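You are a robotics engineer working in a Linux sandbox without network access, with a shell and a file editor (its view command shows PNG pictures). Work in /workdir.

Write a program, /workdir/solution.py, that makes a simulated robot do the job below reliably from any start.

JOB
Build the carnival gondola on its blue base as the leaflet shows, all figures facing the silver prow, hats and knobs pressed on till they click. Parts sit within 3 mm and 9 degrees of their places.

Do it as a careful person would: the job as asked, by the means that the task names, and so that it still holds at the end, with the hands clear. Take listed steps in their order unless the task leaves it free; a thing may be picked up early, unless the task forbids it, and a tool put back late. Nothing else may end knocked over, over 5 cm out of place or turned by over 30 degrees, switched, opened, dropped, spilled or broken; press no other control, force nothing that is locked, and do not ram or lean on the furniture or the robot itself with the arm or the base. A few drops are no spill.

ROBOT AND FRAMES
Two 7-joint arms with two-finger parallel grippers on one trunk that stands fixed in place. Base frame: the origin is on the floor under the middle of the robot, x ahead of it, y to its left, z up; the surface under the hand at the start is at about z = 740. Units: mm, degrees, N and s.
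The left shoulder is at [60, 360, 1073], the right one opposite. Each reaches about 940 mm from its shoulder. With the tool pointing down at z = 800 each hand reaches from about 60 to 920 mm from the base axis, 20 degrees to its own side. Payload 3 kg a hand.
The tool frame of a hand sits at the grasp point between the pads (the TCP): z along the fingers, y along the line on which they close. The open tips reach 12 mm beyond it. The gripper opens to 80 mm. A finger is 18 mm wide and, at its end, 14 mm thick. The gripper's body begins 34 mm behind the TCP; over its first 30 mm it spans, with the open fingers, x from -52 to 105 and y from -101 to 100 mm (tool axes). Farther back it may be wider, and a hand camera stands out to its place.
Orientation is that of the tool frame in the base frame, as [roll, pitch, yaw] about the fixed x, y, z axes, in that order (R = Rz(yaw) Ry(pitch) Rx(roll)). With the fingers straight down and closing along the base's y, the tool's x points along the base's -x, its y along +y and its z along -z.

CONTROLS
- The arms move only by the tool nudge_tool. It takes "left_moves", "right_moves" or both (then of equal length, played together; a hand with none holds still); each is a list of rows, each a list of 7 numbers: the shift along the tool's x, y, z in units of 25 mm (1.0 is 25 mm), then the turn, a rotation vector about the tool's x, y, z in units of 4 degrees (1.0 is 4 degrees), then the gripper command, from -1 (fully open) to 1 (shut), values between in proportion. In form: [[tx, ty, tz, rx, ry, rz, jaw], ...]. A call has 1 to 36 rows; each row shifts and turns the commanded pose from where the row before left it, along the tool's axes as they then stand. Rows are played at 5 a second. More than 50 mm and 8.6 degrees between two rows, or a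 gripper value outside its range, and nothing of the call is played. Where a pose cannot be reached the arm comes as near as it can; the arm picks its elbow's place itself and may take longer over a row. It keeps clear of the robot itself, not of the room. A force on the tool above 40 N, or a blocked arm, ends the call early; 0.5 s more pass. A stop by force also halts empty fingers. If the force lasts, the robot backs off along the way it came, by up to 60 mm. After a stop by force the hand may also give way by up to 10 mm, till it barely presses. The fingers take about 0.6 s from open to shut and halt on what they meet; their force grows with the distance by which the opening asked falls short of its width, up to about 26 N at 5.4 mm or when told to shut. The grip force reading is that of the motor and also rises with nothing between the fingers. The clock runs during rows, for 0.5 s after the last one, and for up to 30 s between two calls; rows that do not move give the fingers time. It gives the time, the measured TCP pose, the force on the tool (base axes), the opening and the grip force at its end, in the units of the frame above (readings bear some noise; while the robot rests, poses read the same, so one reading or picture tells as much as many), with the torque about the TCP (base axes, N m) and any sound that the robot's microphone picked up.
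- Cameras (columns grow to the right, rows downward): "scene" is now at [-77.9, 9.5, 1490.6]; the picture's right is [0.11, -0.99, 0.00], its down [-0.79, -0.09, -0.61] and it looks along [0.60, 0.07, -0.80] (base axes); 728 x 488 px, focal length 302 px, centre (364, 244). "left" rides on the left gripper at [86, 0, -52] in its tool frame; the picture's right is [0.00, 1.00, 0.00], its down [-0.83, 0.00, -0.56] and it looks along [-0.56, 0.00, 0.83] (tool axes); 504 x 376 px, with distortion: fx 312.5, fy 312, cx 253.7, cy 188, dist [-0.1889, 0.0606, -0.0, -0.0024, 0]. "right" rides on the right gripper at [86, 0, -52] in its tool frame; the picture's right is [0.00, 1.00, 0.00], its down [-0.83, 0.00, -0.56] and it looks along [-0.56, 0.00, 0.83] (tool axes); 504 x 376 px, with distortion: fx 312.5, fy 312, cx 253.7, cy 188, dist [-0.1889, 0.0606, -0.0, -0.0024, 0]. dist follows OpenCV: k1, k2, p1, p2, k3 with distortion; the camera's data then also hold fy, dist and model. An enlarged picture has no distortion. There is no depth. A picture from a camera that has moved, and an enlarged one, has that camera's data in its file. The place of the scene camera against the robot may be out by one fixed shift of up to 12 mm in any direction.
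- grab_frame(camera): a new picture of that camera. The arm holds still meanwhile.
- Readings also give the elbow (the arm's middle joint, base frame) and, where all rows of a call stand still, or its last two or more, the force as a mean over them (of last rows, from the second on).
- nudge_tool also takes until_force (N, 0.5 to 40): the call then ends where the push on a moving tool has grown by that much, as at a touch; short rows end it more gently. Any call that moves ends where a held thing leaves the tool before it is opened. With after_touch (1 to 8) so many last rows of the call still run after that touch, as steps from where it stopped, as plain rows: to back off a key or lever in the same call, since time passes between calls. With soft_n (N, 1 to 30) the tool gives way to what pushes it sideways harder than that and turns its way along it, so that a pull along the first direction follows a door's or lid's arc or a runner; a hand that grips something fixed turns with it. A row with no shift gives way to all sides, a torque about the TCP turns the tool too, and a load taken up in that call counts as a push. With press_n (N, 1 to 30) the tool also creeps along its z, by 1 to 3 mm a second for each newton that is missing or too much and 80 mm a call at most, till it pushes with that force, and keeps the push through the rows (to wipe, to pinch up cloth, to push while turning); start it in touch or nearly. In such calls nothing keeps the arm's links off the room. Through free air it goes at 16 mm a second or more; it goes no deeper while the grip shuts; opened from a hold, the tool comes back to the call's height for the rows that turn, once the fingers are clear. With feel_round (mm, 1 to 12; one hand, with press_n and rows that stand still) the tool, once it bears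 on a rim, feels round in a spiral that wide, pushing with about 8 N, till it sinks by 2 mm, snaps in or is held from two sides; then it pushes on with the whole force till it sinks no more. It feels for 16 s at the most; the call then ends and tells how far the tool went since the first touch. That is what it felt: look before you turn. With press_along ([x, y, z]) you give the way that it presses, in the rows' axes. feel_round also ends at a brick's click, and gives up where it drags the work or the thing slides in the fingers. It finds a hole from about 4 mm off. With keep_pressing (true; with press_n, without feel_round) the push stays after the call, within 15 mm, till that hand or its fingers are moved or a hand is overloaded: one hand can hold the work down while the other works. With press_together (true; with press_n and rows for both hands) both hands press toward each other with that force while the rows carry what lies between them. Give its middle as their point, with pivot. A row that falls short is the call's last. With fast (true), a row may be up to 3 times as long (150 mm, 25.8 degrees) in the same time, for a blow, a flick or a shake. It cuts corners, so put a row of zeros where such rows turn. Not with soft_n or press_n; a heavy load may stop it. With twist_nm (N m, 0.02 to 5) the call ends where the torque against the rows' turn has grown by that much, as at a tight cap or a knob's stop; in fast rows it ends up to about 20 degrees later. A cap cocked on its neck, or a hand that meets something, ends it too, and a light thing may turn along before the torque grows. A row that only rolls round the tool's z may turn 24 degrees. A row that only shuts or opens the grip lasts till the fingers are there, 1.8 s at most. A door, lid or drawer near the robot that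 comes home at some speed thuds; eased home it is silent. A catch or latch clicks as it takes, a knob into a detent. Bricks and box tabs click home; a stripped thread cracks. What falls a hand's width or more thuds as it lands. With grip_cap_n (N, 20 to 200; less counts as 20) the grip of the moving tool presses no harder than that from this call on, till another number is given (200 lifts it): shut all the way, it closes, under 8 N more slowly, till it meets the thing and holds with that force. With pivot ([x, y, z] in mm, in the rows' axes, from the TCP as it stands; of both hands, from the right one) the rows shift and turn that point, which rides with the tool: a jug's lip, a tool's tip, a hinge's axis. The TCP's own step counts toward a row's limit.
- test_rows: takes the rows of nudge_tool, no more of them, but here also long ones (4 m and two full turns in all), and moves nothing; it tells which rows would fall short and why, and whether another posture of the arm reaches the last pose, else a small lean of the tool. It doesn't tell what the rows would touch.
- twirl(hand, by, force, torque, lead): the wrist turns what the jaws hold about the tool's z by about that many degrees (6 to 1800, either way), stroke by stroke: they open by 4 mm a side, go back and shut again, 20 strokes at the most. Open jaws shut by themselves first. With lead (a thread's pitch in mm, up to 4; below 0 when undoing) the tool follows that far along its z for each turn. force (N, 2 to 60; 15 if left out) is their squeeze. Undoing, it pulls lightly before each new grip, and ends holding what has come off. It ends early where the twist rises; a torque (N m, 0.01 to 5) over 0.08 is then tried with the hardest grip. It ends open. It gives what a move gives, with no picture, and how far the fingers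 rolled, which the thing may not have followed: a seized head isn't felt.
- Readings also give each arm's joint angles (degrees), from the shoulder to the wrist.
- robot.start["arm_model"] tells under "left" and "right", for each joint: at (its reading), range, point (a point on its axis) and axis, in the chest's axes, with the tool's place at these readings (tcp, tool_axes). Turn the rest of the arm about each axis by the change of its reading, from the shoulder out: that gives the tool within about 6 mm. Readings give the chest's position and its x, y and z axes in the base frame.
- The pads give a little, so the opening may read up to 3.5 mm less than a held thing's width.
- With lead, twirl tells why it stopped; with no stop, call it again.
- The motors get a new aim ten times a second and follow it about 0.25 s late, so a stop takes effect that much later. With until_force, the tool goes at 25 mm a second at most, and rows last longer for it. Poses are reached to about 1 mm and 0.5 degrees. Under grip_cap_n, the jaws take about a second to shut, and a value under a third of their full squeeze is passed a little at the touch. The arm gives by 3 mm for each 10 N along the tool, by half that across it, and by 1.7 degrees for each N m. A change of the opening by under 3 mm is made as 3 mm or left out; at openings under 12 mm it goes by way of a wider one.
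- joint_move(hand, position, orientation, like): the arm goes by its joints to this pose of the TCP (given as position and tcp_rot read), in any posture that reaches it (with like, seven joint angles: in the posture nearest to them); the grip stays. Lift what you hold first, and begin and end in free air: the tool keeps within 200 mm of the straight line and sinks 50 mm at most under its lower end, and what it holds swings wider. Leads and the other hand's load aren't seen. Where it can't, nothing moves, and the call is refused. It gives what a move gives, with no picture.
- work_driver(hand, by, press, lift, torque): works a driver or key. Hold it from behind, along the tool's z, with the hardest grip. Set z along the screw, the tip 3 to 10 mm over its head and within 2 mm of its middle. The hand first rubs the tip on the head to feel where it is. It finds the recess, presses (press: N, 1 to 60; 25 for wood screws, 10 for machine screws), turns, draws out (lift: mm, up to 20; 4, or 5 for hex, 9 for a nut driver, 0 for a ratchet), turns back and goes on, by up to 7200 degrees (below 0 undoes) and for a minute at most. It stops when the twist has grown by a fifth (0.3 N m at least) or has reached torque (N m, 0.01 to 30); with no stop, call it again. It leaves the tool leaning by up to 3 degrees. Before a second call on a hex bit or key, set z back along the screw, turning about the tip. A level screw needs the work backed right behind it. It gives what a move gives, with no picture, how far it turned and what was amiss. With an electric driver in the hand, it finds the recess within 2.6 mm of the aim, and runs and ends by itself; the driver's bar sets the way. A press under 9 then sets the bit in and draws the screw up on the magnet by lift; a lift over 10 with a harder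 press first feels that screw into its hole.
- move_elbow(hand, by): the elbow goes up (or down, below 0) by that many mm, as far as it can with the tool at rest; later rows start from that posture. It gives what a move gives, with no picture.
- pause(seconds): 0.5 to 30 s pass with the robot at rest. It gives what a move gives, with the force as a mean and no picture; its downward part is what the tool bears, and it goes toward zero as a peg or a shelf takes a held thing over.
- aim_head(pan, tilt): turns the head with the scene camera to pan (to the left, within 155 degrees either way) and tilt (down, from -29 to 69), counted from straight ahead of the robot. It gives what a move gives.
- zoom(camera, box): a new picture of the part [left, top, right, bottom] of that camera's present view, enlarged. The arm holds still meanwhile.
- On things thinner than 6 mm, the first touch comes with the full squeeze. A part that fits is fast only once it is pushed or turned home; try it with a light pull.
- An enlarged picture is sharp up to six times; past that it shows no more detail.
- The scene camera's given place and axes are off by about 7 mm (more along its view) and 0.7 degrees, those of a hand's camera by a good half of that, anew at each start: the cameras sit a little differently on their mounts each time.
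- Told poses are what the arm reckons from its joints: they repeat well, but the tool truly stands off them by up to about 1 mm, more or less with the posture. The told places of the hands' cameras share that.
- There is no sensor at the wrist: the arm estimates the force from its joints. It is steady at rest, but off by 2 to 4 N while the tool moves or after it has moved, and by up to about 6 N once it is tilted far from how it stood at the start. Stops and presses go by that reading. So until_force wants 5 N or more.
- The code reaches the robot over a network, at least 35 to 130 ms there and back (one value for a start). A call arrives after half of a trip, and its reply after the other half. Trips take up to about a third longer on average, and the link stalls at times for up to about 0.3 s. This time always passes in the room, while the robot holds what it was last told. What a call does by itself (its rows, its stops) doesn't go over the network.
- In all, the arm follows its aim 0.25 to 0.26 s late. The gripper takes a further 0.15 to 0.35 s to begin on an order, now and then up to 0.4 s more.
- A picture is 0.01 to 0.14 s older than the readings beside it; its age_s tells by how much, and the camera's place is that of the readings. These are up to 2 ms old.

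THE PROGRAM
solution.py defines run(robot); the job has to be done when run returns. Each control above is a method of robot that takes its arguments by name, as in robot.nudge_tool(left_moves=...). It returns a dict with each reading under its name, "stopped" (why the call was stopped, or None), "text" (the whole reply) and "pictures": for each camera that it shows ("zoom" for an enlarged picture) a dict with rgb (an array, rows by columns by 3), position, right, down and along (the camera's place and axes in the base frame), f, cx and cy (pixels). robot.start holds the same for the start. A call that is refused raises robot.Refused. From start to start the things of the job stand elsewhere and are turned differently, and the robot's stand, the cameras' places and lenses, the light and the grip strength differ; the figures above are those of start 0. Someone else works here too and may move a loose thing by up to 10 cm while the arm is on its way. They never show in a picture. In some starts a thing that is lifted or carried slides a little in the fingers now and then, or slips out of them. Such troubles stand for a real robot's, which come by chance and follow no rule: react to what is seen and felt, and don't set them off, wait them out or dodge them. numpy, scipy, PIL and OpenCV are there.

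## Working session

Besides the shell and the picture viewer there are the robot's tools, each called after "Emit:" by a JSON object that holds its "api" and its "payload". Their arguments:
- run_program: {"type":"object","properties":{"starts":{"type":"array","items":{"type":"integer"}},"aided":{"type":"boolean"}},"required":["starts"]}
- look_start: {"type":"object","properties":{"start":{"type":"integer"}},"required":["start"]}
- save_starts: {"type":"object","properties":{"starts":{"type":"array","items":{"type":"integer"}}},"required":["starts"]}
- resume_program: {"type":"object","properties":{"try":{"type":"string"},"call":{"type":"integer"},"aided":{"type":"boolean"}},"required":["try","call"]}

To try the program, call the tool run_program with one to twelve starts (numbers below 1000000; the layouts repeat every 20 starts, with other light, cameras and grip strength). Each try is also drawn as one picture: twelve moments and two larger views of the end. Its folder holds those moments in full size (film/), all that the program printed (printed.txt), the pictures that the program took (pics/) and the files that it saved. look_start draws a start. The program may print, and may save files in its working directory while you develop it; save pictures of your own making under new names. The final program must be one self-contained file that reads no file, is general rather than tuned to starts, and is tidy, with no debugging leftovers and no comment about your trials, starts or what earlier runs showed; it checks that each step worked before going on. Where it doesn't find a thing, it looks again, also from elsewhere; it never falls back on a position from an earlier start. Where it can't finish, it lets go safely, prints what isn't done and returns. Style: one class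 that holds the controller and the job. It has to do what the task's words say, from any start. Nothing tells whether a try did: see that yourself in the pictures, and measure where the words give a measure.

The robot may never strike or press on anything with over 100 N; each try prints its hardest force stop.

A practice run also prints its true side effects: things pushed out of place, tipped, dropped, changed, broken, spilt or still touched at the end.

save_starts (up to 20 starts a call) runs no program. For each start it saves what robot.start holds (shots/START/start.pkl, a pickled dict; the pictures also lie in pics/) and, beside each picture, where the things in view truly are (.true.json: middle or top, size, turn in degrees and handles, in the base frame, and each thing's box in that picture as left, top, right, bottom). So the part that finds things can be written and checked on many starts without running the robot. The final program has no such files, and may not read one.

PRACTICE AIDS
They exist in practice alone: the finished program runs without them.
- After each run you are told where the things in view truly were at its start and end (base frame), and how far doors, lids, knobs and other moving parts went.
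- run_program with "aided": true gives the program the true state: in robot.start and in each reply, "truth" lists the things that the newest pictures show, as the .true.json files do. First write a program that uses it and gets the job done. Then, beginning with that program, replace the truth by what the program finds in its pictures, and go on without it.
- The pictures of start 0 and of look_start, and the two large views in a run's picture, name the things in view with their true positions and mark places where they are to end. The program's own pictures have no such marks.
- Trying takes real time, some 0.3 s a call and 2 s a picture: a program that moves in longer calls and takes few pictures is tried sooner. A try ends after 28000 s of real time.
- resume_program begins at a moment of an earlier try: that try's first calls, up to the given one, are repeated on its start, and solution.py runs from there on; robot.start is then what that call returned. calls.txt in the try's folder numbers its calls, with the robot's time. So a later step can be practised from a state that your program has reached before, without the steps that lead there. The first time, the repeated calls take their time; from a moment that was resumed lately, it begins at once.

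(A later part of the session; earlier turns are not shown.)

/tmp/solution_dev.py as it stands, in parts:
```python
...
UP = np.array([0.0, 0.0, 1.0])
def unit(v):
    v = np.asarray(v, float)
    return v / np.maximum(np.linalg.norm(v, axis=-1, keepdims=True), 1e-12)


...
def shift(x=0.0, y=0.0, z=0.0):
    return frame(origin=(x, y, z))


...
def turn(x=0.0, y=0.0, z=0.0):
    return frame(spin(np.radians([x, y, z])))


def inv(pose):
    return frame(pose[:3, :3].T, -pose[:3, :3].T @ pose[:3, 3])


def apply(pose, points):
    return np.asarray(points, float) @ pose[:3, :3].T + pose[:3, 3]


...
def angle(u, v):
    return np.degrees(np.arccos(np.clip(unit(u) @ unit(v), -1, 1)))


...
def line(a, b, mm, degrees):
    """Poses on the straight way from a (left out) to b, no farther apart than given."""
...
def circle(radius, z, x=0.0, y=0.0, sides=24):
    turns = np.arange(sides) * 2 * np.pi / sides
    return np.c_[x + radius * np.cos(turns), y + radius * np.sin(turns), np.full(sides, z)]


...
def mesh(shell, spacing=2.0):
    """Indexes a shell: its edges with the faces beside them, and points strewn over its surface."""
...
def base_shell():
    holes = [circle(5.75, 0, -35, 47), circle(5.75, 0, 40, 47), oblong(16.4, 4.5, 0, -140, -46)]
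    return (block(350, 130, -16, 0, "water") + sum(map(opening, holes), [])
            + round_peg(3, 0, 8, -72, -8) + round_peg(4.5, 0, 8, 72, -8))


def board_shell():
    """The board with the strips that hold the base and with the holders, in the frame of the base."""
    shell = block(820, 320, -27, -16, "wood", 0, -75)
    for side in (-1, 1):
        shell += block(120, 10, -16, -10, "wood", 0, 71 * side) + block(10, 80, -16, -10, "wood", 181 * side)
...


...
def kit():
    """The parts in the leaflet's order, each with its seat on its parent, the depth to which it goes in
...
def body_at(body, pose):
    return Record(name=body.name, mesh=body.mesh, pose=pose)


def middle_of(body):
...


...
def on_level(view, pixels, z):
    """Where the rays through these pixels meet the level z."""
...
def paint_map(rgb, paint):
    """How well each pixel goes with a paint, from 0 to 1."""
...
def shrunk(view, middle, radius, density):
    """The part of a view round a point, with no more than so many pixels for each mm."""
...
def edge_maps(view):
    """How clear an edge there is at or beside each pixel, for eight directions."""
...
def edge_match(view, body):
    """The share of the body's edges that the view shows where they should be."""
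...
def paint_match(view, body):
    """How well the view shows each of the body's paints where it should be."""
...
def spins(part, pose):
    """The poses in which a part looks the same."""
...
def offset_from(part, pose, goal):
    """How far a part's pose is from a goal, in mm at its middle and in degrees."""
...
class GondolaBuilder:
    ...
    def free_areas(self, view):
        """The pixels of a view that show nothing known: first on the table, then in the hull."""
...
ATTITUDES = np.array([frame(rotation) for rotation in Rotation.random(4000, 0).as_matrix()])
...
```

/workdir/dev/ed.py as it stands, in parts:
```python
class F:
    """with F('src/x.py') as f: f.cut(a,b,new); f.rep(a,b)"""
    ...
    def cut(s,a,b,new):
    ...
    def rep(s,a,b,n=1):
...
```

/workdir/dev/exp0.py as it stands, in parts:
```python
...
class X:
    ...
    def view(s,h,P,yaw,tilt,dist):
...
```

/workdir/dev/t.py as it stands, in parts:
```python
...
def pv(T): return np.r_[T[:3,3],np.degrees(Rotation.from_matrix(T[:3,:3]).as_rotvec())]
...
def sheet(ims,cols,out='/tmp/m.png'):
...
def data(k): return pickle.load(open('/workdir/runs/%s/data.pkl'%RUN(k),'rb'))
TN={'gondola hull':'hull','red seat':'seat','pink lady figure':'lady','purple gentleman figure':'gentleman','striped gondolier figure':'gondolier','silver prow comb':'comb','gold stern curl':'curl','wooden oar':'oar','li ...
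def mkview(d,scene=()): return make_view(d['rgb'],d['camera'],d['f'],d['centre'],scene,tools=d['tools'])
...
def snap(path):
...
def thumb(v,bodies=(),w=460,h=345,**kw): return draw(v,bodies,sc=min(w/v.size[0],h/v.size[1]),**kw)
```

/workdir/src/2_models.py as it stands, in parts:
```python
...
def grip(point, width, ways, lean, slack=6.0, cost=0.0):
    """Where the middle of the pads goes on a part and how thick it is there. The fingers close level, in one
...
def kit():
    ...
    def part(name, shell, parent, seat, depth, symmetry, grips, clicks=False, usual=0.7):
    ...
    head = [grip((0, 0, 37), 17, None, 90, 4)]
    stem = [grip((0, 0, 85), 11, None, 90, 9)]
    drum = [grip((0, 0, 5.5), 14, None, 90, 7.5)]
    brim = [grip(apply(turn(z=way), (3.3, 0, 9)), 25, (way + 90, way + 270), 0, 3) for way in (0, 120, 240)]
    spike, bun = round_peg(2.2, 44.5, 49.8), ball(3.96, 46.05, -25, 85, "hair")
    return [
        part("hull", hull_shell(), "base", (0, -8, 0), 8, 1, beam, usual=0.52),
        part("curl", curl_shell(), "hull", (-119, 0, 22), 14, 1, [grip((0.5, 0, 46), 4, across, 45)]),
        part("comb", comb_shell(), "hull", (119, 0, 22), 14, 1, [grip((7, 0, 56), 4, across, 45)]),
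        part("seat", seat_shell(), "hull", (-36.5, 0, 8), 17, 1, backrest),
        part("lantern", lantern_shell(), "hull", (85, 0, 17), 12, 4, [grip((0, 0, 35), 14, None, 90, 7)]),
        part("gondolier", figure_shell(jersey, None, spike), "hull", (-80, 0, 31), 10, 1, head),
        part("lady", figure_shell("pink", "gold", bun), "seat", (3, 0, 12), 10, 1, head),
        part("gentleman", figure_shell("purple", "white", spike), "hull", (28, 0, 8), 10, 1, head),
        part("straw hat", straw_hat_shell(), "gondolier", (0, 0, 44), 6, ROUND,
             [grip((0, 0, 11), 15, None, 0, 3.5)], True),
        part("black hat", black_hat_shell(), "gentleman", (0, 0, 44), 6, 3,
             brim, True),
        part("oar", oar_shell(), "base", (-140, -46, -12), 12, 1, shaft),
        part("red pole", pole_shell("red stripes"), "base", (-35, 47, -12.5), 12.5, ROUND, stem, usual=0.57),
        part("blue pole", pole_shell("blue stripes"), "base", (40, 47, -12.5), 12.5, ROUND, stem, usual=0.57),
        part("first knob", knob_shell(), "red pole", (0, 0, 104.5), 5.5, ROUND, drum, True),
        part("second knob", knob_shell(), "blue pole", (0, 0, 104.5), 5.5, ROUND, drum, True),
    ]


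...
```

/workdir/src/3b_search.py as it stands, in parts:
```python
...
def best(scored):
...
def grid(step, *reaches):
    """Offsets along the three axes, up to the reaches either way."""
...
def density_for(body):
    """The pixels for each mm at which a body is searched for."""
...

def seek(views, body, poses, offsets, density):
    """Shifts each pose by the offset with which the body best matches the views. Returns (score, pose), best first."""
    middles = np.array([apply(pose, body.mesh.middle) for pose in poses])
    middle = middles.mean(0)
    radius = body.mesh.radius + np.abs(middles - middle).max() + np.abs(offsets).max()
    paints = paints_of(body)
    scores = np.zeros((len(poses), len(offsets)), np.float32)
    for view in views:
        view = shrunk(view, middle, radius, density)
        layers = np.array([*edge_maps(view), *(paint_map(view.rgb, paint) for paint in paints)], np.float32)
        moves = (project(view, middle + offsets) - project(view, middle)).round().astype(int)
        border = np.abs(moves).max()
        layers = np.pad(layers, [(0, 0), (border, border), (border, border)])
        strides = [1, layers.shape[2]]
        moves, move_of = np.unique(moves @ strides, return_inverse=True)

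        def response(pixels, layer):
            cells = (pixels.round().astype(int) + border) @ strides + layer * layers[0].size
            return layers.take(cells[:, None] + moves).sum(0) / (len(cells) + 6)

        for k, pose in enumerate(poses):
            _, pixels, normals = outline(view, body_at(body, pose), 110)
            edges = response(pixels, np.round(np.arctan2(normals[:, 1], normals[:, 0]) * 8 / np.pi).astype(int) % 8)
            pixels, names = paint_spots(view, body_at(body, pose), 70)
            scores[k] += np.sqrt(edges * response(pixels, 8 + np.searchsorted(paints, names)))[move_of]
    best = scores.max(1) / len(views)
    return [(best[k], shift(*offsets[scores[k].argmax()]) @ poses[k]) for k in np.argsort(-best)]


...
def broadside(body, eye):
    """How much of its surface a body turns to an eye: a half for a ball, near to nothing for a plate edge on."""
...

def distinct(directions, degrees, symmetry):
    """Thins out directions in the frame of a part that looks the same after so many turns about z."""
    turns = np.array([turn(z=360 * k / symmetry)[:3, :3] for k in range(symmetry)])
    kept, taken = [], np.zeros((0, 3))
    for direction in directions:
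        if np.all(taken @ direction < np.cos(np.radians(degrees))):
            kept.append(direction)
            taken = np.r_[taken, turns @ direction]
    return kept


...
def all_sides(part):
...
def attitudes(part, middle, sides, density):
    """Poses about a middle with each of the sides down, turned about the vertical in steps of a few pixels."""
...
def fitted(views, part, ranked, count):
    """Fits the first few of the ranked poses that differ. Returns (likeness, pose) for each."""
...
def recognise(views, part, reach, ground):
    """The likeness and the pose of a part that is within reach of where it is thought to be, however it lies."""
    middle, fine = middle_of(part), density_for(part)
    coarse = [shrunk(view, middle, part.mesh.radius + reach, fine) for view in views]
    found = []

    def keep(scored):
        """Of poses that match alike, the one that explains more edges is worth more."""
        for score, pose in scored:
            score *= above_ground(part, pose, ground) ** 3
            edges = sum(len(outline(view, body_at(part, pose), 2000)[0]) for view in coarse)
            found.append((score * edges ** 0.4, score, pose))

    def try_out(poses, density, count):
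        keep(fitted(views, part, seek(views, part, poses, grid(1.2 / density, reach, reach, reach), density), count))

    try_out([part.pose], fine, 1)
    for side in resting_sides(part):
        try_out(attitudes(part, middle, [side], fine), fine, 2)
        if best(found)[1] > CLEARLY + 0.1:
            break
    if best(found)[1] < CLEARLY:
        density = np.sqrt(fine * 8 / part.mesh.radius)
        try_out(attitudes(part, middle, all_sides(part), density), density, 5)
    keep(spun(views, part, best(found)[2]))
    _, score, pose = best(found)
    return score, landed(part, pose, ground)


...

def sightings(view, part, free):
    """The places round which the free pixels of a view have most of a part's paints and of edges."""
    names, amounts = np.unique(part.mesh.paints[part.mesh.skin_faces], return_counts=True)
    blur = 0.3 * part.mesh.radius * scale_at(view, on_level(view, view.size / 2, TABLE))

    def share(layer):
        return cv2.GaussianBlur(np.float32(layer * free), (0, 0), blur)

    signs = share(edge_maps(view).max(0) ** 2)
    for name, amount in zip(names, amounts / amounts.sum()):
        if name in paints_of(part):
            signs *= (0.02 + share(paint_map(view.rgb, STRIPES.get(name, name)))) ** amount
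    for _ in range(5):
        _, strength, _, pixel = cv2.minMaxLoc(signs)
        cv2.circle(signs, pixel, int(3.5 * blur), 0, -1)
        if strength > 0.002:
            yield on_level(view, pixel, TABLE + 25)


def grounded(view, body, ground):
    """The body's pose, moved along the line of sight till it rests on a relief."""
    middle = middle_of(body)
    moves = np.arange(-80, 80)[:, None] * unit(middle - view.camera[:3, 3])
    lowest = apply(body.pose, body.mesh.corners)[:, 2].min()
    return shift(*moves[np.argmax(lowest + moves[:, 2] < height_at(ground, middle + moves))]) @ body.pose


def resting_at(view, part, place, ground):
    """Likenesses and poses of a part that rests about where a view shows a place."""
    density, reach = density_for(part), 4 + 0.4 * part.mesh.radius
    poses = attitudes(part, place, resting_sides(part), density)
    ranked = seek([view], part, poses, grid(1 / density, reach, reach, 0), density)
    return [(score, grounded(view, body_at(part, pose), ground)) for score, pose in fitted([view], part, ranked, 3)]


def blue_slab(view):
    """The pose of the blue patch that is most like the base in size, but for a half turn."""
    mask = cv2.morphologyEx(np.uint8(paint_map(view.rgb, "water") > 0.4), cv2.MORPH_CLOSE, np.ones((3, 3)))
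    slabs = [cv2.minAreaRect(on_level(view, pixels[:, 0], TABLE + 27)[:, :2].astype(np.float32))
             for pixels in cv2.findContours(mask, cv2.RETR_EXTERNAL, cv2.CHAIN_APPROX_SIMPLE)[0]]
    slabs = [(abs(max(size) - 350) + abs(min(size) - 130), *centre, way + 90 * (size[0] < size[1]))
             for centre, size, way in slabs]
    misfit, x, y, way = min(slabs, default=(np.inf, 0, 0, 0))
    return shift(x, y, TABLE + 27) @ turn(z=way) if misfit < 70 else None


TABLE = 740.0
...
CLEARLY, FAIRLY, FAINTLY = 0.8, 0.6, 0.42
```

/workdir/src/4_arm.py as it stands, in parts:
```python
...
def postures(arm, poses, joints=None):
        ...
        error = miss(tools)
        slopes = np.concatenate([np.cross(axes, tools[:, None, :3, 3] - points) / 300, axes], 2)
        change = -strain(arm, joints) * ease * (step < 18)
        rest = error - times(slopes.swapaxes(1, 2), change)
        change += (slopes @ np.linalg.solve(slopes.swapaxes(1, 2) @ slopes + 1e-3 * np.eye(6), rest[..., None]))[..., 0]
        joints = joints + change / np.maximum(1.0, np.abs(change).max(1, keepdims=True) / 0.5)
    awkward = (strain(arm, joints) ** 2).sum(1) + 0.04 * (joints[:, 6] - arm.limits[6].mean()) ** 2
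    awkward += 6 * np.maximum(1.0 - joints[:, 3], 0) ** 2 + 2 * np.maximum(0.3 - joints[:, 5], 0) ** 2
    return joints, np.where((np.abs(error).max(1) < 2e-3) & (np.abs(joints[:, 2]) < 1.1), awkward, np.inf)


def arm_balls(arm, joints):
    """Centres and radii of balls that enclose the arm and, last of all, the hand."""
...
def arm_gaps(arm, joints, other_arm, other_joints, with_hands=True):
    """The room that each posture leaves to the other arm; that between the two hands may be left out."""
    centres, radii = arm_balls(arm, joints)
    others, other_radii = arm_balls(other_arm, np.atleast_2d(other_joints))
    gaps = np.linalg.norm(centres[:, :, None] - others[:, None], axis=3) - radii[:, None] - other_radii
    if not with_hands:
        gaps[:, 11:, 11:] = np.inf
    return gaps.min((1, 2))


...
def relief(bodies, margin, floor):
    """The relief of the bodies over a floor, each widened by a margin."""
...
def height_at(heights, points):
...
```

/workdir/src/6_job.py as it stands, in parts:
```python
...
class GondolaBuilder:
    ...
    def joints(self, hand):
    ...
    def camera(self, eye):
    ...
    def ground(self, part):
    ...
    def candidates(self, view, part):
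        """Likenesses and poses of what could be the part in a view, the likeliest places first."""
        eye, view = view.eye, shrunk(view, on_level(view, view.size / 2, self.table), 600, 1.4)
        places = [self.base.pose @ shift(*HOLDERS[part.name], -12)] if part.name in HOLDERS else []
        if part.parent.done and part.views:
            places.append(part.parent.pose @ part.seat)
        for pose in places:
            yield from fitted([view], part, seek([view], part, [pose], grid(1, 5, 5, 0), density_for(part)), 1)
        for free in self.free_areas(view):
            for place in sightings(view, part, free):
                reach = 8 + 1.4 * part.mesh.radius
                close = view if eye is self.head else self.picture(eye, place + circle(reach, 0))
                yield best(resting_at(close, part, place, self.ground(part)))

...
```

View /tmp/m.png

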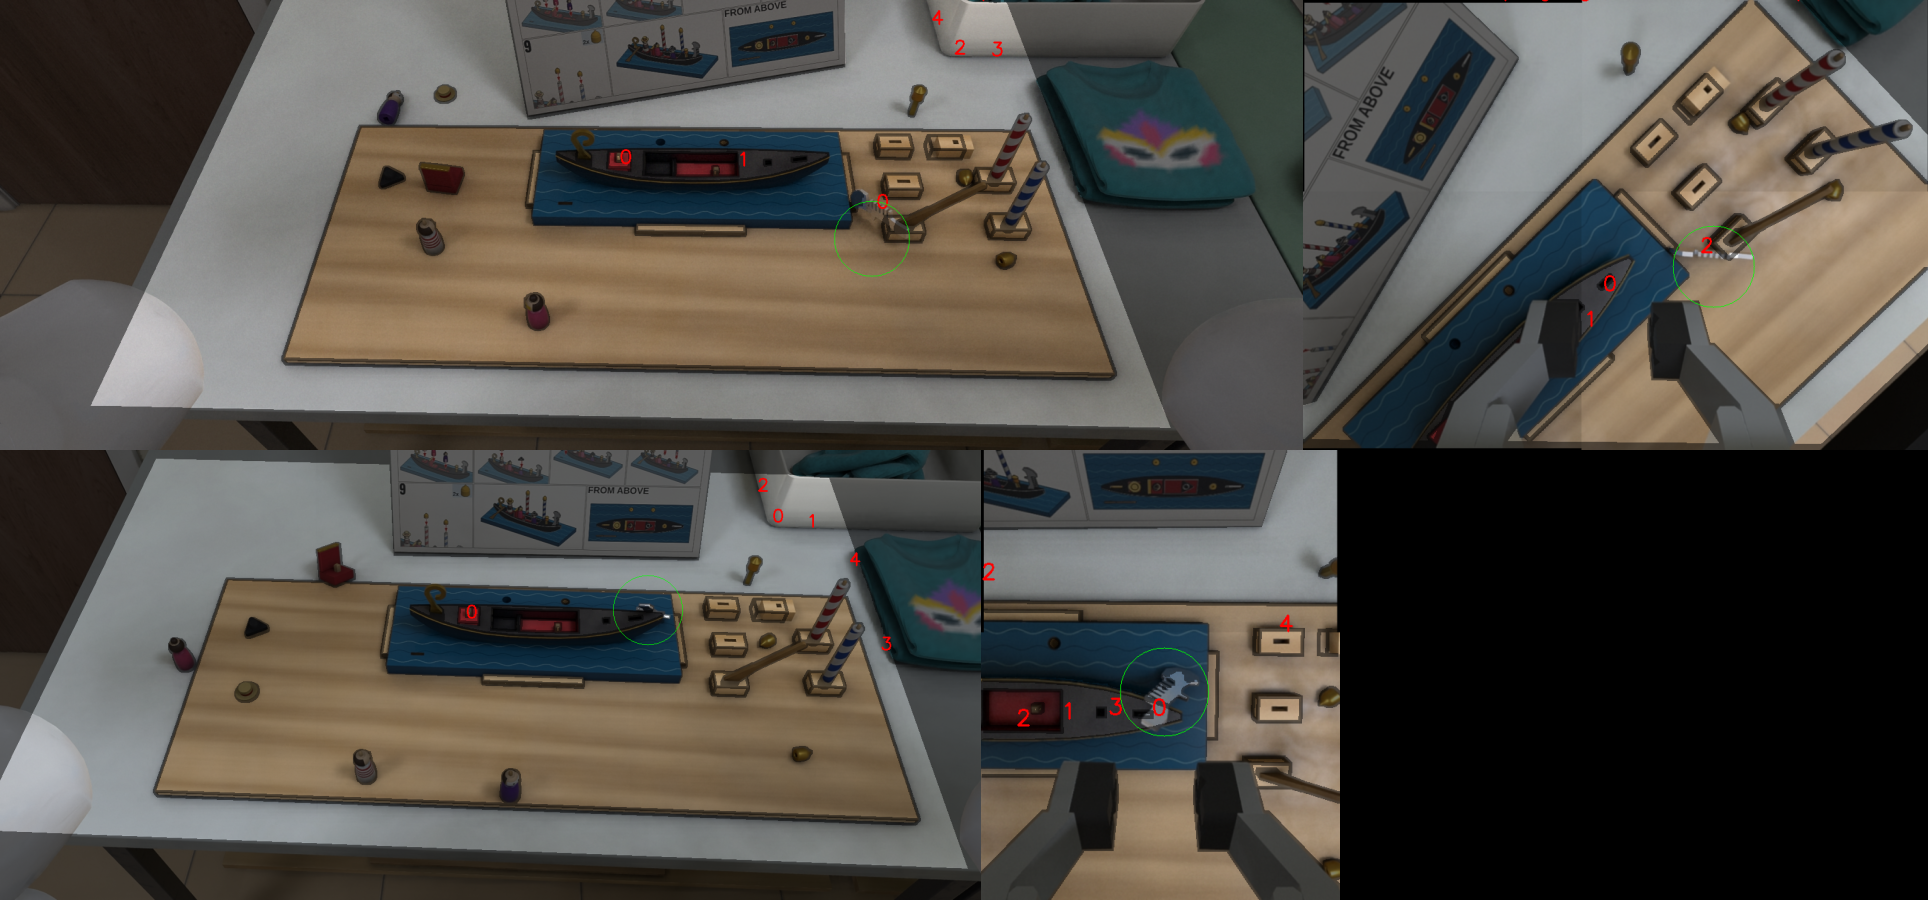

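```bash
cd /workdir && export OMP_NUM_THREADS=1 OPENBLAS_NUM_THREADS=1 && cat dev/ed.py && cp -r src /workdir/src_017 && cat > /tmp/e.py <<'E'
exec(open('/workdir/dev/ed.py').read())
with F('src/3b_search.py') as f:
    f.cut('def grounded(','def blue_slab(','''def grounded(view, body, ground):
    """The body's pose, moved along the line of sight till it rests on a relief."""
    moves = np.arange(-80, 80)[:, None] * unit(middle_of(body) - view.camera[:3, 3])
    clouds = apply(body.pose, body.mesh.skin[:200]) + moves[:, None]
    return shift(*moves[np.argmax(np.mean(clouds[..., 2] < height_at(ground, clouds) + 1, 1) > 0.15)]) @ body.pose


def resting_at(view, part, place, ground, leaning):
    """The likeness and the pose of a part that lies, or maybe leans, about where a view shows a place."""
    reach, found = 4 + 0.4 * part.mesh.radius, []
    for sides, density in [(resting_sides, density_for(part)), (all_sides, rough_density_for(part))][:1 + leaning]:
        poses = [pose for pose in attitudes(part, place, sides(part), density) if shown(view, body_at(part, pose)) > 0.4]
        if poses and (not found or best(found)[0] < CLEARLY):
            ranked = seek([view], part, poses, grid(1 / density, reach, reach, 0), density)
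            found += [(score * shown(view, body_at(part, pose)), grounded(view, body_at(part, pose), ground))
                      for score, pose in fitted([view], part, ranked, 3 + 3 * leaning)]
    return best(found)


''')
    f.rep('''def distinct(''','''def shown(view, body):
    """How much a match in one view tells of a body: less than 1 if it is seen edge on, like any straight line."""
    return min(1.0, broadside(body, view.camera[:3, 3]) / 0.38) ** 2


def distinct(''')
    f.rep('''        density = np.sqrt(fine * 8 / part.mesh.radius)
        try_out(attitudes(part, middle, all_sides(part), density), density, 5)''','''        try_out(attitudes(part, middle, all_sides(part), rough_density_for(part)), rough_density_for(part), 5)''')
    f.rep('''def seek(''','''def rough_density_for(body):
    return np.sqrt(density_for(body) * 8 / body.mesh.radius)


def seek(''')
with F('src/6_job.py') as f:
    f.rep("yield best(resting_at(close, part, place, self.ground(part)))","yield resting_at(close, part, place, self.ground(part), eye is not self.head)")
with F('src/2_models.py') as f:
    f.rep("[grip((7, 0, 56), 4, across, 45)]","[grip((10, 0, 65.5), 4, across, 45, 4)]")
    f.rep('''6, 3,
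             brim, True),''','''6, 3, brim, True),''')
with F('src/4_arm.py') as f:
    f.rep('''    return joints, np.where((np.abs(error).max(1) < 2e-3) & (np.abs(joints[:, 2]) < 1.1), awkward, np.inf)''',
'''    centres, radii = arm_balls(arm, joints)
    from_other_foot = (np.linalg.norm(centres[..., :2] - arm.points[0, :2] * [1, -1], axis=2) - radii).min(1)
    possible = (np.abs(error).max(1) < 2e-3) & (np.abs(joints[:, 2]) < 1.1) & (from_other_foot > 155)
    return joints, np.where(possible, awkward, np.inf)''')
E
python /tmp/e.py; cat > /tmp/a.py <<'E'
exec(open('/workdir/dev/t.py').read())
from multiprocessing import Pool
def one(a):
    f,tr=a
    j,(v,parts)=snap(f); p=parts[0]; j.picture=lambda *a:v; t=time.time()
    return f[-24:],[(round(float(s),2),int(np.linalg.norm(apply(P,p.mesh.middle)-tr))) for s,P in j.candidates(v,p)],int(time.time()-t)
L=[(f,(470,-222,768)) for f in sorted(glob.glob('/tmp/snap/017_start52/*spot_.pkl'))[1:7]]+[(f,(542,-156,796)) for f in sorted(glob.glob('/tmp/snap/017_start55/*spot_.pkl'))[2:8]]
for r in Pool(2).map(one,L,1): print(*r)
E
python /tmp/a.py
```

```text
class F:
    """with F('src/x.py') as f: f.cut(a,b,new); f.rep(a,b)"""
    def __init__(s,p): s.p='/workdir/'+p; s.s=open(s.p).read()
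    def __enter__(s): return s
    def __exit__(s,e,*a):
        if e is None: open(s.p,'w').write(s.s)
    def cut(s,a,b,new):
        assert s.s.count(a)==1,(a,s.s.count(a)); i=s.s.index(a); k=s.s.index(b,i+1) if b else len(s.s); s.s=s.s[:i]+new+s.s[k:]
    def rep(s,a,b,n=1):
        assert s.s.count(a)==n,(a,s.s.count(a)); s.s=s.s.replace(a,b)
7_start52/0250_spot_.pkl [(0.13, 120), (0.29, 32), (0.32, 473), (0.23, 329), (0.25, 356), (0.22, 359), (0.14, 305), (0.21, 186)] 5
7_start52/0257_spot_.pkl [(0.23, 127), (0.35, 320), (0.47, 344), (0.4, 43), (0.29, 287), (0.33, 252), (0.51, 105), (0.53, 128)] 28
7_start52/0272_spot_.pkl [(0.37, 124), (0.36, 176), (0.36, 296), (0.36, 251), (0.38, 279), (0.47, 127), (0.45, 111), (0.46, 149), (0.45, 189)] 35
7_start52/0288_spot_.pkl [(0.24, 133), (0.37, 228), (0.41, 10), (0.34, 207), (0.53, 214), (0.29, 230), (0.29, 158), (0.29, 271), (0.27, 183)] 36
7_start52/0333_spot_.pkl [(0.12, 121), (0.29, 475), (0.31, 8), (0.23, 329), (0.17, 356), (0.23, 374), (0.13, 305), (0.2, 186)] 6
7_start52/0341_spot_.pkl [(0.0, 122), (0.19, 441), (0.3, 368), (0.16, 435), (0.24, 367), (0.45, 327), (0.25, 167)] 25
7_start55/0260_spot_.pkl [(0.15, 113), (0.26, 307), (0.26, 331), (0.35, 361), (0.21, 272), (0.2, 304), (0.25, 225)] 5
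7_start55/0275_spot_.pkl [(0.37, 115), (0.37, 225), (0.31, 266), (0.34, 179), (0.37, 183), (0.44, 110), (0.38, 6), (0.32, 87), (0.28, 106), (0.41, 25)] 41
7_start55/0293_spot_.pkl [(0.43, 119), (0.52, 302), (0.45, 299), (0.34, 198), (0.26, 354), (0.27, 309), (0.42, 42), (0.41, 75), (0.43, 193)] 34
7_start55/0312_spot_.pkl [(0.16, 119), (0.35, 407), (0.36, 386), (0.2, 219), (0.29, 331), (0.24, 300), (0.53, 6), (0.32, 30), (0.56, 115), (0.26, 210)] 42
7_start55/0340_spot_.pkl [(0.15, 114), (0.19, 250), (0.39, 275), (0.14, 278), (0.14, 235), (0.33, 290), (0.45, 179)] 21
7_start55/0367_spot_.pkl [(0.24, 123), (0.47, 116), (0.33, 163), (0.34, 89), (0.37, 105), (0.31, 318)] 19
```

```bash
cd /workdir && export OMP_NUM_THREADS=1 OPENBLAS_NUM_THREADS=1 && cat > /tmp/e.py <<'E'
exec(open('/workdir/dev/ed.py').read())
with F('src/3b_search.py') as f:
    f.cut('def grounded(','def blue_slab(','''def grounded(view, points, ground):
    """The shift along the line of sight after which the points rest on a relief."""
    moves = np.arange(-90, 80)[:, None] * unit(points.mean(0) - view.camera[:3, 3])
    clouds = points + moves[:, None]
    return shift(*moves[np.argmax(np.mean(clouds[..., 2] < height_at(ground, clouds) + 1, 1) > 0.15)])


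def resting_at(view, part, place, ground, leaning):
    """The likeness and the pose of a part that lies, or maybe leans, about where a view shows a place."""
    view, reach, found = Record(**{**vars(view), "scene": []}), 4 + 0.4 * part.mesh.radius, [(0, shift(*place))]
    for sides, density in [(resting_sides, density_for(part)), (all_sides, rough_density_for(part))][:1 + leaning]:
        if best(found)[0] < CLEARLY:
            poses = [pose for pose in attitudes(part, place, sides(part), density) if shown(view, body_at(part, pose)) > 0.4]
            ranked = seek([view], part, poses, grid(1 / density, reach, reach, 0), density) if poses else []
            found += [(score * shown(view, body_at(part, pose)), pose) for score, pose in fitted([view], part, ranked, 3 + 3 * leaning)]
    score, pose = best(found)
    return score, grounded(view, apply(pose, part.mesh.skin[:200]), ground) @ pose


''')
    f.rep("def sightings(view, part, free):","def sightings(view, part, free, ground):")
    f.rep('''            yield on_level(view, pixel, TABLE + 25)''','''            place = on_level(view, pixel, TABLE + 25)
            yield apply(grounded(view, place + circle(6, -10), ground), place)''')
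with F('src/6_job.py') as f:
    f.rep("sightings(view, part, free)","sightings(view, part, free, self.ground(part))")
E
python /tmp/e.py; python /tmp/a.py
```

```text
7_start52/0250_spot_.pkl [(0.13, 120), (0.62, 9), (0.32, 474), (0.25, 330), (0.25, 352), (0.24, 360), (0.13, 287), (0.14, 163)] 4
7_start52/0257_spot_.pkl [(0.23, 127), (0.42, 307), (0.49, 344), (0.43, 39), (0.28, 289), (0.3, 254), (0.34, 107), (0.32, 122)] 15
7_start52/0272_spot_.pkl [(0.37, 124), (0.44, 170), (0.36, 294), (0.33, 237), (0.36, 276), (0.38, 131), (0.29, 87), (0.27, 160), (0.29, 211)] 17
7_start52/0288_spot_.pkl [(0.24, 133), (0.36, 211), (0.4, 50), (0.39, 209), (0.5, 214), (0.31, 242), (0.25, 149), (0.31, 284), (0.32, 187)] 17
7_start52/0333_spot_.pkl [(0.12, 121), (0.28, 466), (0.61, 9), (0.21, 328), (0.27, 351), (0.24, 361), (0.11, 286), (0.12, 183)] 4
7_start52/0341_spot_.pkl [(0.0, 122), (0.2, 441), (0.28, 368), (0.31, 427), (0.23, 338), (0.22, 302), (0.26, 150)] 11
7_start55/0260_spot_.pkl [(0.15, 113), (0.3, 308), (0.25, 330), (0.23, 372), (0.22, 258), (0.19, 313), (0.14, 225)] 3
7_start55/0275_spot_.pkl [(0.37, 115), (0.32, 215), (0.38, 274), (0.32, 177), (0.35, 179), (0.45, 111), (0.22, 51), (0.25, 111), (0.29, 114), (0.26, 32)] 18
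7_start55/0293_spot_.pkl [(0.43, 119), (0.48, 302), (0.49, 299), (0.32, 186), (0.25, 347), (0.4, 315), (0.23, 39), (0.28, 106), (0.33, 215)] 16
7_start55/0312_spot_.pkl [(0.16, 119), (0.3, 404), (0.34, 351), (0.17, 222), (0.28, 321), (0.23, 269), (0.29, 43), (0.25, 19), (0.31, 110), (0.25, 212)] 19
7_start55/0340_spot_.pkl [(0.15, 114), (0.17, 242), (0.21, 245), (0.17, 272), (0.25, 233), (0.41, 287), (0.25, 216)] 12
7_start55/0367_spot_.pkl [(0.24, 123), (0.37, 117), (0.33, 175), (0.39, 78), (0.41, 104), (0.36, 316)] 10
```

```bash
cd /workdir && export OMP_NUM_THREADS=1 OPENBLAS_NUM_THREADS=1 && cat > /tmp/b.py <<'E'
exec(open('/workdir/dev/t.py').read())
ims=[]
for f in ('0275','0293','0312'):
    j,(v,parts)=snap('/tmp/snap/017_start55/%s_spot_.pkl'%f); p=parts[0]; tr=np.array((542,-156,796.))
    s=shrunk(v,tr,50,3); fr=j.free_areas(s); im=s.rgb.copy(); im[~(fr[0]|fr[1])]//=3
    sc,P=resting_at(v,p,tr,j.ground(p),True); print(f,sc,pv(P),apply(P,p.mesh.middle))
    s.scene=[]; b=body_at(p,P); print(edge_match(s,b),paint_match(s,b))
    ims+=[thumb(s,[b],flip=False,w=330,h=330),cv2.resize(im[:,:,::-1],None,fx=330/max(im.shape),fy=330/max(im.shape))]
sheet(ims,6)
E
python /tmp/b.py
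```

```text
0275 0.33264511458796514 [ 548.69 -144.26  759.77    7.02  -19.69  140.14] [ 542.1  -149.64  797.77]
0.22531325878580374 0.9300688902537028
0293 0.2526334331273963 [ 526.12 -158.98  792.45   -4.87    0.8    90.5 ] [ 524.32 -148.12  829.8 ]
0.1666794092780561 0.5902358423579823
0312 0.30535285464706563 [ 492.88 -202.02  756.49  -17.78   47.07   32.8 ] [ 520.23 -181.09  774.67]
0.503133771427596 0.6723423656963167
```

View /tmp/m.png

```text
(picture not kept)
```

```bash
cd /workdir && export OMP_NUM_THREADS=1 OPENBLAS_NUM_THREADS=1 && cat > /tmp/b.py <<'E'
exec(open('/workdir/dev/t.py').read())
ims=[]
j,(v,parts)=snap('/tmp/snap/017_start55/0275_spot_.pkl'); p=parts[0]; tr=np.array((542,-156,796.)); v.scene=[]
s=shrunk(v,tr,50,3)
for d in (0.42,0.6,0.9,1.3):
    t=time.time(); poses=attitudes(p,tr,all_sides(p),min(d,.6)); R=seek([v],p,poses,grid(1/d,20,20,0),d); t=time.time()-t
    Fi=fitted([v],p,R,25); print(d,len(poses),round(t,1),np.array([a for a,_ in Fi]),R[0][0],R[100][0])
    sc,P=best(Fi); print(pv(P),[round(float(seek([v],p,[P],grid(1/e,3,3,0),e)[0][0]),2) for e in (.42,.6,.9,1.3)])
    ims.append(thumb(s,[body_at(p,P)],flip=False,w=330,h=330))
    q=shrunk(v,tr,50,d); ims.append(cv2.resize(np.uint8(255*np.dstack([edge_maps(q).max(0)]*2+[paint_map(q.rgb,'silver')*.6])),(330,330),interpolation=0))
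sheet(ims,4)
E
python /tmp/b.py
```

```text
0.42 1632 1.8 [0.2  0.24 0.29 0.2  0.13 0.18 0.15 0.33 0.23 0.15 0.15 0.22 0.38 0.58 0.24 0.31 0.17 0.19 0.19 0.46 0.16 0.14 0.23 0.12 0.27] 0.55595607 0.47686931
[ 542.69 -142.1   833.09   61.13  141.97  -22.49] [0.53, 0.51, 0.51, 0.5]
0.6 2380 2.9 [0.38 0.15 0.5  0.2  0.5  0.31 0.21 0.39 0.19 0.45 0.17 0.33 0.21 0.17 0.31 0.15 0.17 0.26 0.21 0.42 0.11 0.18 0.55 0.44 0.26] 0.5422538 0.4717089
[ 541.59 -140.95  832.65   59.98  139.9   -23.49] [0.52, 0.49, 0.5, 0.5]
0.9 2380 3.4 [0.43 0.45 0.63 0.39 0.44 0.36 0.42 0.37 0.39 0.24 0.35 0.4  0.25 0.43 0.33 0.13 0.31 0.31 0.3  0.61 0.57 0.29 0.36 0.36 0.22] 0.5627465 0.45993927
[ 545.57 -128.99  833.49  130.67  103.8   -38.82] [0.56, 0.54, 0.57, 0.58]
1.3 2380 3.8 [0.43 0.24 0.63 0.46 0.93 0.46 0.51 0.43 0.32 0.43 0.21 0.39 0.43 0.36 0.36 0.32 0.5  0.31 0.41 0.31 0.12 0.34 0.38 0.33 0.29] 0.5596382 0.45659256
[ 522.44 -143.76  829.72  110.64   81.79   -0.02] [0.51, 0.54, 0.63, 0.68]
```

View /tmp/m.png

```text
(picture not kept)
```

```bash
cd /workdir && cat dev/ev_rec.py; ls -la runs/011_start1/data.pkl; grep -n "def line\|def gap\|def turn\|def frame\|def shift\|def circle\|def leeway" -A4 src/1_geom.py src/3_vision.py | cut -d- -f3- | head -50
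```

```text
exec(open('/workdir/dev/t.py').read())
from multiprocessing import Pool
cv2.setNumThreads(1)
P={p.name:p for p in kit()}
board=Record(name='board',mesh=mesh(board_shell(),20)); base=Record(name='base',mesh=mesh(base_shell(),20))
only=sys.argv[1:]
def one(k):
    D=data(k); board.pose=base.pose=D['base']; out=[]; rng=np.random.default_rng(k)
    for i,(t,vs,_) in enumerate(D['close']):
        b=P[TN[t['name']]]
        if only and b.name not in only: continue
        b.pose=shift(*t['centre']+rng.uniform(-8,8,3))@turn(*rng.uniform(-90,90,3))@shift(*-b.mesh.middle)
        vs=[mkview(v,[board,base]) for v in vs]; t0=time.time()
        s,b.pose=recognise(vs,b,14,relief([board,base],0,base.pose[2,3]-26.8))
        e=min(np.linalg.norm(apply(q,b.mesh.middle)-t['centre']) for q in spins(b,b.pose)); tilt=angle(b.pose[:3,2],UP); yaw=np.degrees(np.arctan2(b.pose[1,0],b.pose[0,0]))
        per=360/b.symmetry; dy=(yaw-t['yaw']+per/2)%per-per/2 if t['tilt']<5 and b.symmetry<24 else 0
        out.append((k,i,b.name,s,e,tilt-t['tilt'],dy,time.time()-t0,b.pose,t['tilt']))
    return out
R=sum(Pool(2).map(one,range(20),1),[]); pickle.dump(R,open('/tmp/rec_res.pkl','wb'))
for n in P:
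    r=np.array([x[3:8] for x in R if x[2]==n])
    if len(r): print('%-11s'%n,len(r),'score',np.percentile(r[:,0],[0,10,50]),'err',np.percentile(r[:,1],[50,100]),'tilt',np.percentile(abs(r[:,2]),[50,100]),'yaw',np.percentile(abs(r[:,3]),[50,100]),'t %.1f'%r[:,4].mean())
for x in R:
    if x[3]<.45 or x[4]>3 or abs(x[5])>4 or abs(x[6])>4: print(x[:3],np.array(x[3:7]),x[9])
-rw-r--r-- 1 agent agent 22689127 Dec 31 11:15 runs/011_start1/data.pkl
src/1_geom.py:28:def frame(rotation=np.eye(3), origin=(0, 0, 0)):
    pose = np.eye(4)
    pose[:3, :3], pose[:3, 3] = rotation, origin
    return pose


src/1_geom.py:34:def shift(x=0.0, y=0.0, z=0.0):
    return frame(origin=(x, y, z))


def spin(vector):

src/1_geom.py:43:def turn(x=0.0, y=0.0, z=0.0):
    return frame(spin(np.radians([x, y, z])))


def inv(pose):

src/1_geom.py:55:def turn_between(a, b):
    """The rotation vector, in a's axes and in radians, that leads from a to b."""
    return Rotation.from_matrix(a[:3, :3].T @ b[:3, :3]).as_rotvec()



src/1_geom.py:64:def gap(a, b):
    """The distance and the angle between two poses."""
    cosine = (np.trace(a[:3, :3].T @ b[:3, :3]) - 1) / 2
    return np.linalg.norm(a[:3, 3] - b[:3, 3]), np.degrees(np.arccos(np.clip(cosine, -1, 1)))


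src/1_geom.py:70:def line(a, b, mm, degrees):
    """Poses on the straight way from a (left out) to b, no farther apart than given."""
    distance, rotation = gap(a, b)
    count = max(1, int(np.ceil(max(distance / mm, rotation / degrees) - 1e-6)))
    vector = turn_between(a, b)

src/1_geom.py:129:def circle(radius, z, x=0.0, y=0.0, sides=24):
    turns = np.arange(sides) * 2 * np.pi / sides
    return np.c_[x + radius * np.cos(turns), y + radius * np.sin(turns), np.full(sides, z)]



src/3_vision.py:145:def leeway(mm, degrees):
    """The expected error of a pose, along and about the base axes."""
    return np.r_[np.broadcast_to(mm, 3), np.radians(np.broadcast_to(degrees, 3))]
```

```bash
cd /workdir && export OMP_NUM_THREADS=1 OPENBLAS_NUM_THREADS=1 && cat > dev/ev_any.py <<'E'
"""general-attitude search on recorded close views: python dev/ev_any.py nviews method.."""
exec(open('/workdir/dev/t.py').read())
from multiprocessing import Pool
cv2.setNumThreads(1)
P={p.name:p for p in kit()}
board=Record(name='board',mesh=mesh(board_shell(),20)); base=Record(name='base',mesh=mesh(base_shell(),20))
NV=int(sys.argv[1]); only=os.environ.get('ONLY','comb,curl,oar,red pole,lantern,gentleman').split(',')
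def old(views,part,middle,reaches,Q):
    d=rough_density_for(part); poses=[shift(*middle)@Q@shift(*-middle)@p for p in attitudes(part,middle,all_sides(part),d)]
    poses=[p for p in poses if max(shown(v,body_at(part,p)) for v in views)>.4]
    return fitted(views,part,seek(views,part,poses,grid(1.2/d,*reaches),d),5)
def new(views,part,middle,reaches,Q,d0=.7,N=4000,stages=((40,8,1.3),(12,4,1.6))):
    fine=density_for(part); poses=shift(*middle)@Q@ATTITUDES[:N]@shift(*-part.mesh.middle)
    poses=[p for p in poses if max(shown(v,body_at(part,p)) for v in views)>.4]
    ranked=seek(views,part,poses,grid(1.3/(d0*fine),*reaches),d0*fine); c=shift(*part.mesh.middle)
    for count,deg,d in stages:
        kept=[]
        for _,p in ranked:
            if len(kept)==count: break
            if all(np.any(np.greater(offset_from(part,p,o),(5,2*deg))) for o in kept): kept.append(p)
        d*=fine; ranked=seek(views,part,[p@c@turn(*w)@inv(c) for p in kept for w in grid(deg,deg,deg,deg)],grid(1/d,*np.minimum(reaches,3/d)),d)
    return fitted(views,part,ranked,4)
def one(k):
    D=data(k); board.pose=base.pose=D['base']; out=[]; rng=np.random.default_rng(k)
    for i,(t,vs,_) in enumerate(D['close']):
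        b=P[TN[t['name']]]
        if b.name not in only: continue
        vs=[mkview(v,[board,base]) for v in vs]; m=t['centre']+rng.uniform(-8,8,3); Q=ATTITUDES[rng.integers(4000)]
        if NV==1: vs=[max(vs,key=lambda v:broadside(body_at(b,shift(*m)@turn(z=t['yaw'])),v.camera[:3,3]))]
        row=[]
        for meth in sys.argv[2:]:
            t0=time.time(); s,pose=best(eval('functools.partial(%s)'%meth)(vs,b,m,(20,20,20*(NV>1)),Q))
            e=min(np.linalg.norm(np.cross(apply(q,b.mesh.middle)-t['centre'],unit(m-vs[0].camera[:3,3]))) for q in spins(b,pose))
            row+=[e<3 and abs(angle(pose[:3,2],UP)-t['tilt'])<10 and s>.6,time.time()-t0]
        out.append((b.name,row))
    return out
R=sum(Pool(2).map(one,range(0,20,2),1),[])
for n in only: print('%-11s'%n,np.mean([r for m,r in R if m==n],0))
E
time python dev/ev_any.py 1 old new
```

```text
comb        [0.   2.37 0.   7.55]
curl        [0.78 1.93 1.   7.21]
oar         [0.4  2.27 0.5  6.58]
red pole    [ 0.44  0.48  0.78 10.27]
lantern     [1.   0.69 1.   8.09]
gentleman   [ 0.7   3.35  1.   12.89]
real	5m19.865s
user	10m13.509s
sys	0m0.354s
```

```bash
cd /workdir && export OMP_NUM_THREADS=1 OPENBLAS_NUM_THREADS=1 && sed -i "s/^            row+=\[e<3.*/            os.environ.get('V') and print(k,b.name,meth,np.array([s,e,angle(pose[:3,2],UP)-t['tilt']]))\n            row+=[e<7 and (NV==1 or abs(angle(pose[:3,2],UP)-t['tilt'])<10) and s>.6,time.time()-t0]/" dev/ev_any.py && V=1 ONLY=comb,oar python dev/ev_any.py 1 new | sort -k2,2 | paste - - 
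```

```text
oar         [0.7  6.62]	comb        [0.   7.56]
0 comb new [  0.74  23.25 139.7 ]	10 comb new [ 0.71 22.31 56.08]
12 comb new [ 0.3  19.49 73.37]	14 comb new [ 0.86 20.76 36.69]
16 comb new [ 0.95 22.29 43.52]	18 comb new [  0.46  26.21 133.59]
2 comb new [ 0.8  20.52 53.22]	4 comb new [ 0.72 19.87 32.91]
6 comb new [ 0.88 21.14 47.62]	8 comb new [ 0.44 20.12 74.7 ]
0 oar new [ 1.19  0.88 -0.4 ]	10 oar new [ 1.02  0.57 -0.22]
12 oar new [ 0.88 21.74 41.68]	14 oar new [ 0.99  1.1  -0.32]
16 oar new [ 1.17  0.96 -0.62]	18 oar new [ 0.96  0.43 -0.36]
2 oar new [ 0.96 14.06 35.61]	4 oar new [ 1.    1.04 -0.29]
6 oar new [1.04 0.5  2.  ]	8 oar new [ 0.76 10.57 42.66]
```

```bash
cd /workdir && export OMP_NUM_THREADS=1 OPENBLAS_NUM_THREADS=1 && cat > /tmp/b.py <<'E'
import sys; sys.argv=['',1]
exec(open('/workdir/dev/ev_any.py').read().split('def one(')[0])
ims=[]
for k in (0,14,16):
    D=data(k); board.pose=base.pose=D['base']; b=P['comb']
    t,vs,_=[c for c in D['close'] if TN[c[0]['name']]=='comb'][0]; vs=[mkview(v,[board,base]) for v in vs]; m=np.array(t['centre'])
    T=shift(*m)@turn(z=t['yaw'])@shift(*-b.mesh.middle); print([broadside(body_at(b,T),v.camera[:3,3]) for v in vs])
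    v=max(vs,key=lambda v:broadside(body_at(b,T),v.camera[:3,3]))
    s,pose=best(new([v],b,m,(20,20,0),np.eye(4))); print(s,shown(v,body_at(b,pose)),broadside(body_at(b,pose),v.camera[:3,3]))
    ims.append(thumb(v,[body_at(b,pose)],w=400,h=300))
sheet(ims,3)
E
python /tmp/b.py
```

```text
[np.float64(0.5213776783424384), np.float64(0.5196221209735066)]
0.676379048574056 0.43524478715833476 0.25069772090241177
[np.float64(0.5723155948898172), np.float64(0.44990185444338954)]
0.786852033670428 0.4405876254975795 0.2522317448733416
[np.float64(0.5749031719754171), np.float64(0.4414943808941827)]
0.7420779713001834 0.4375243867215377 0.25135337961242943
```

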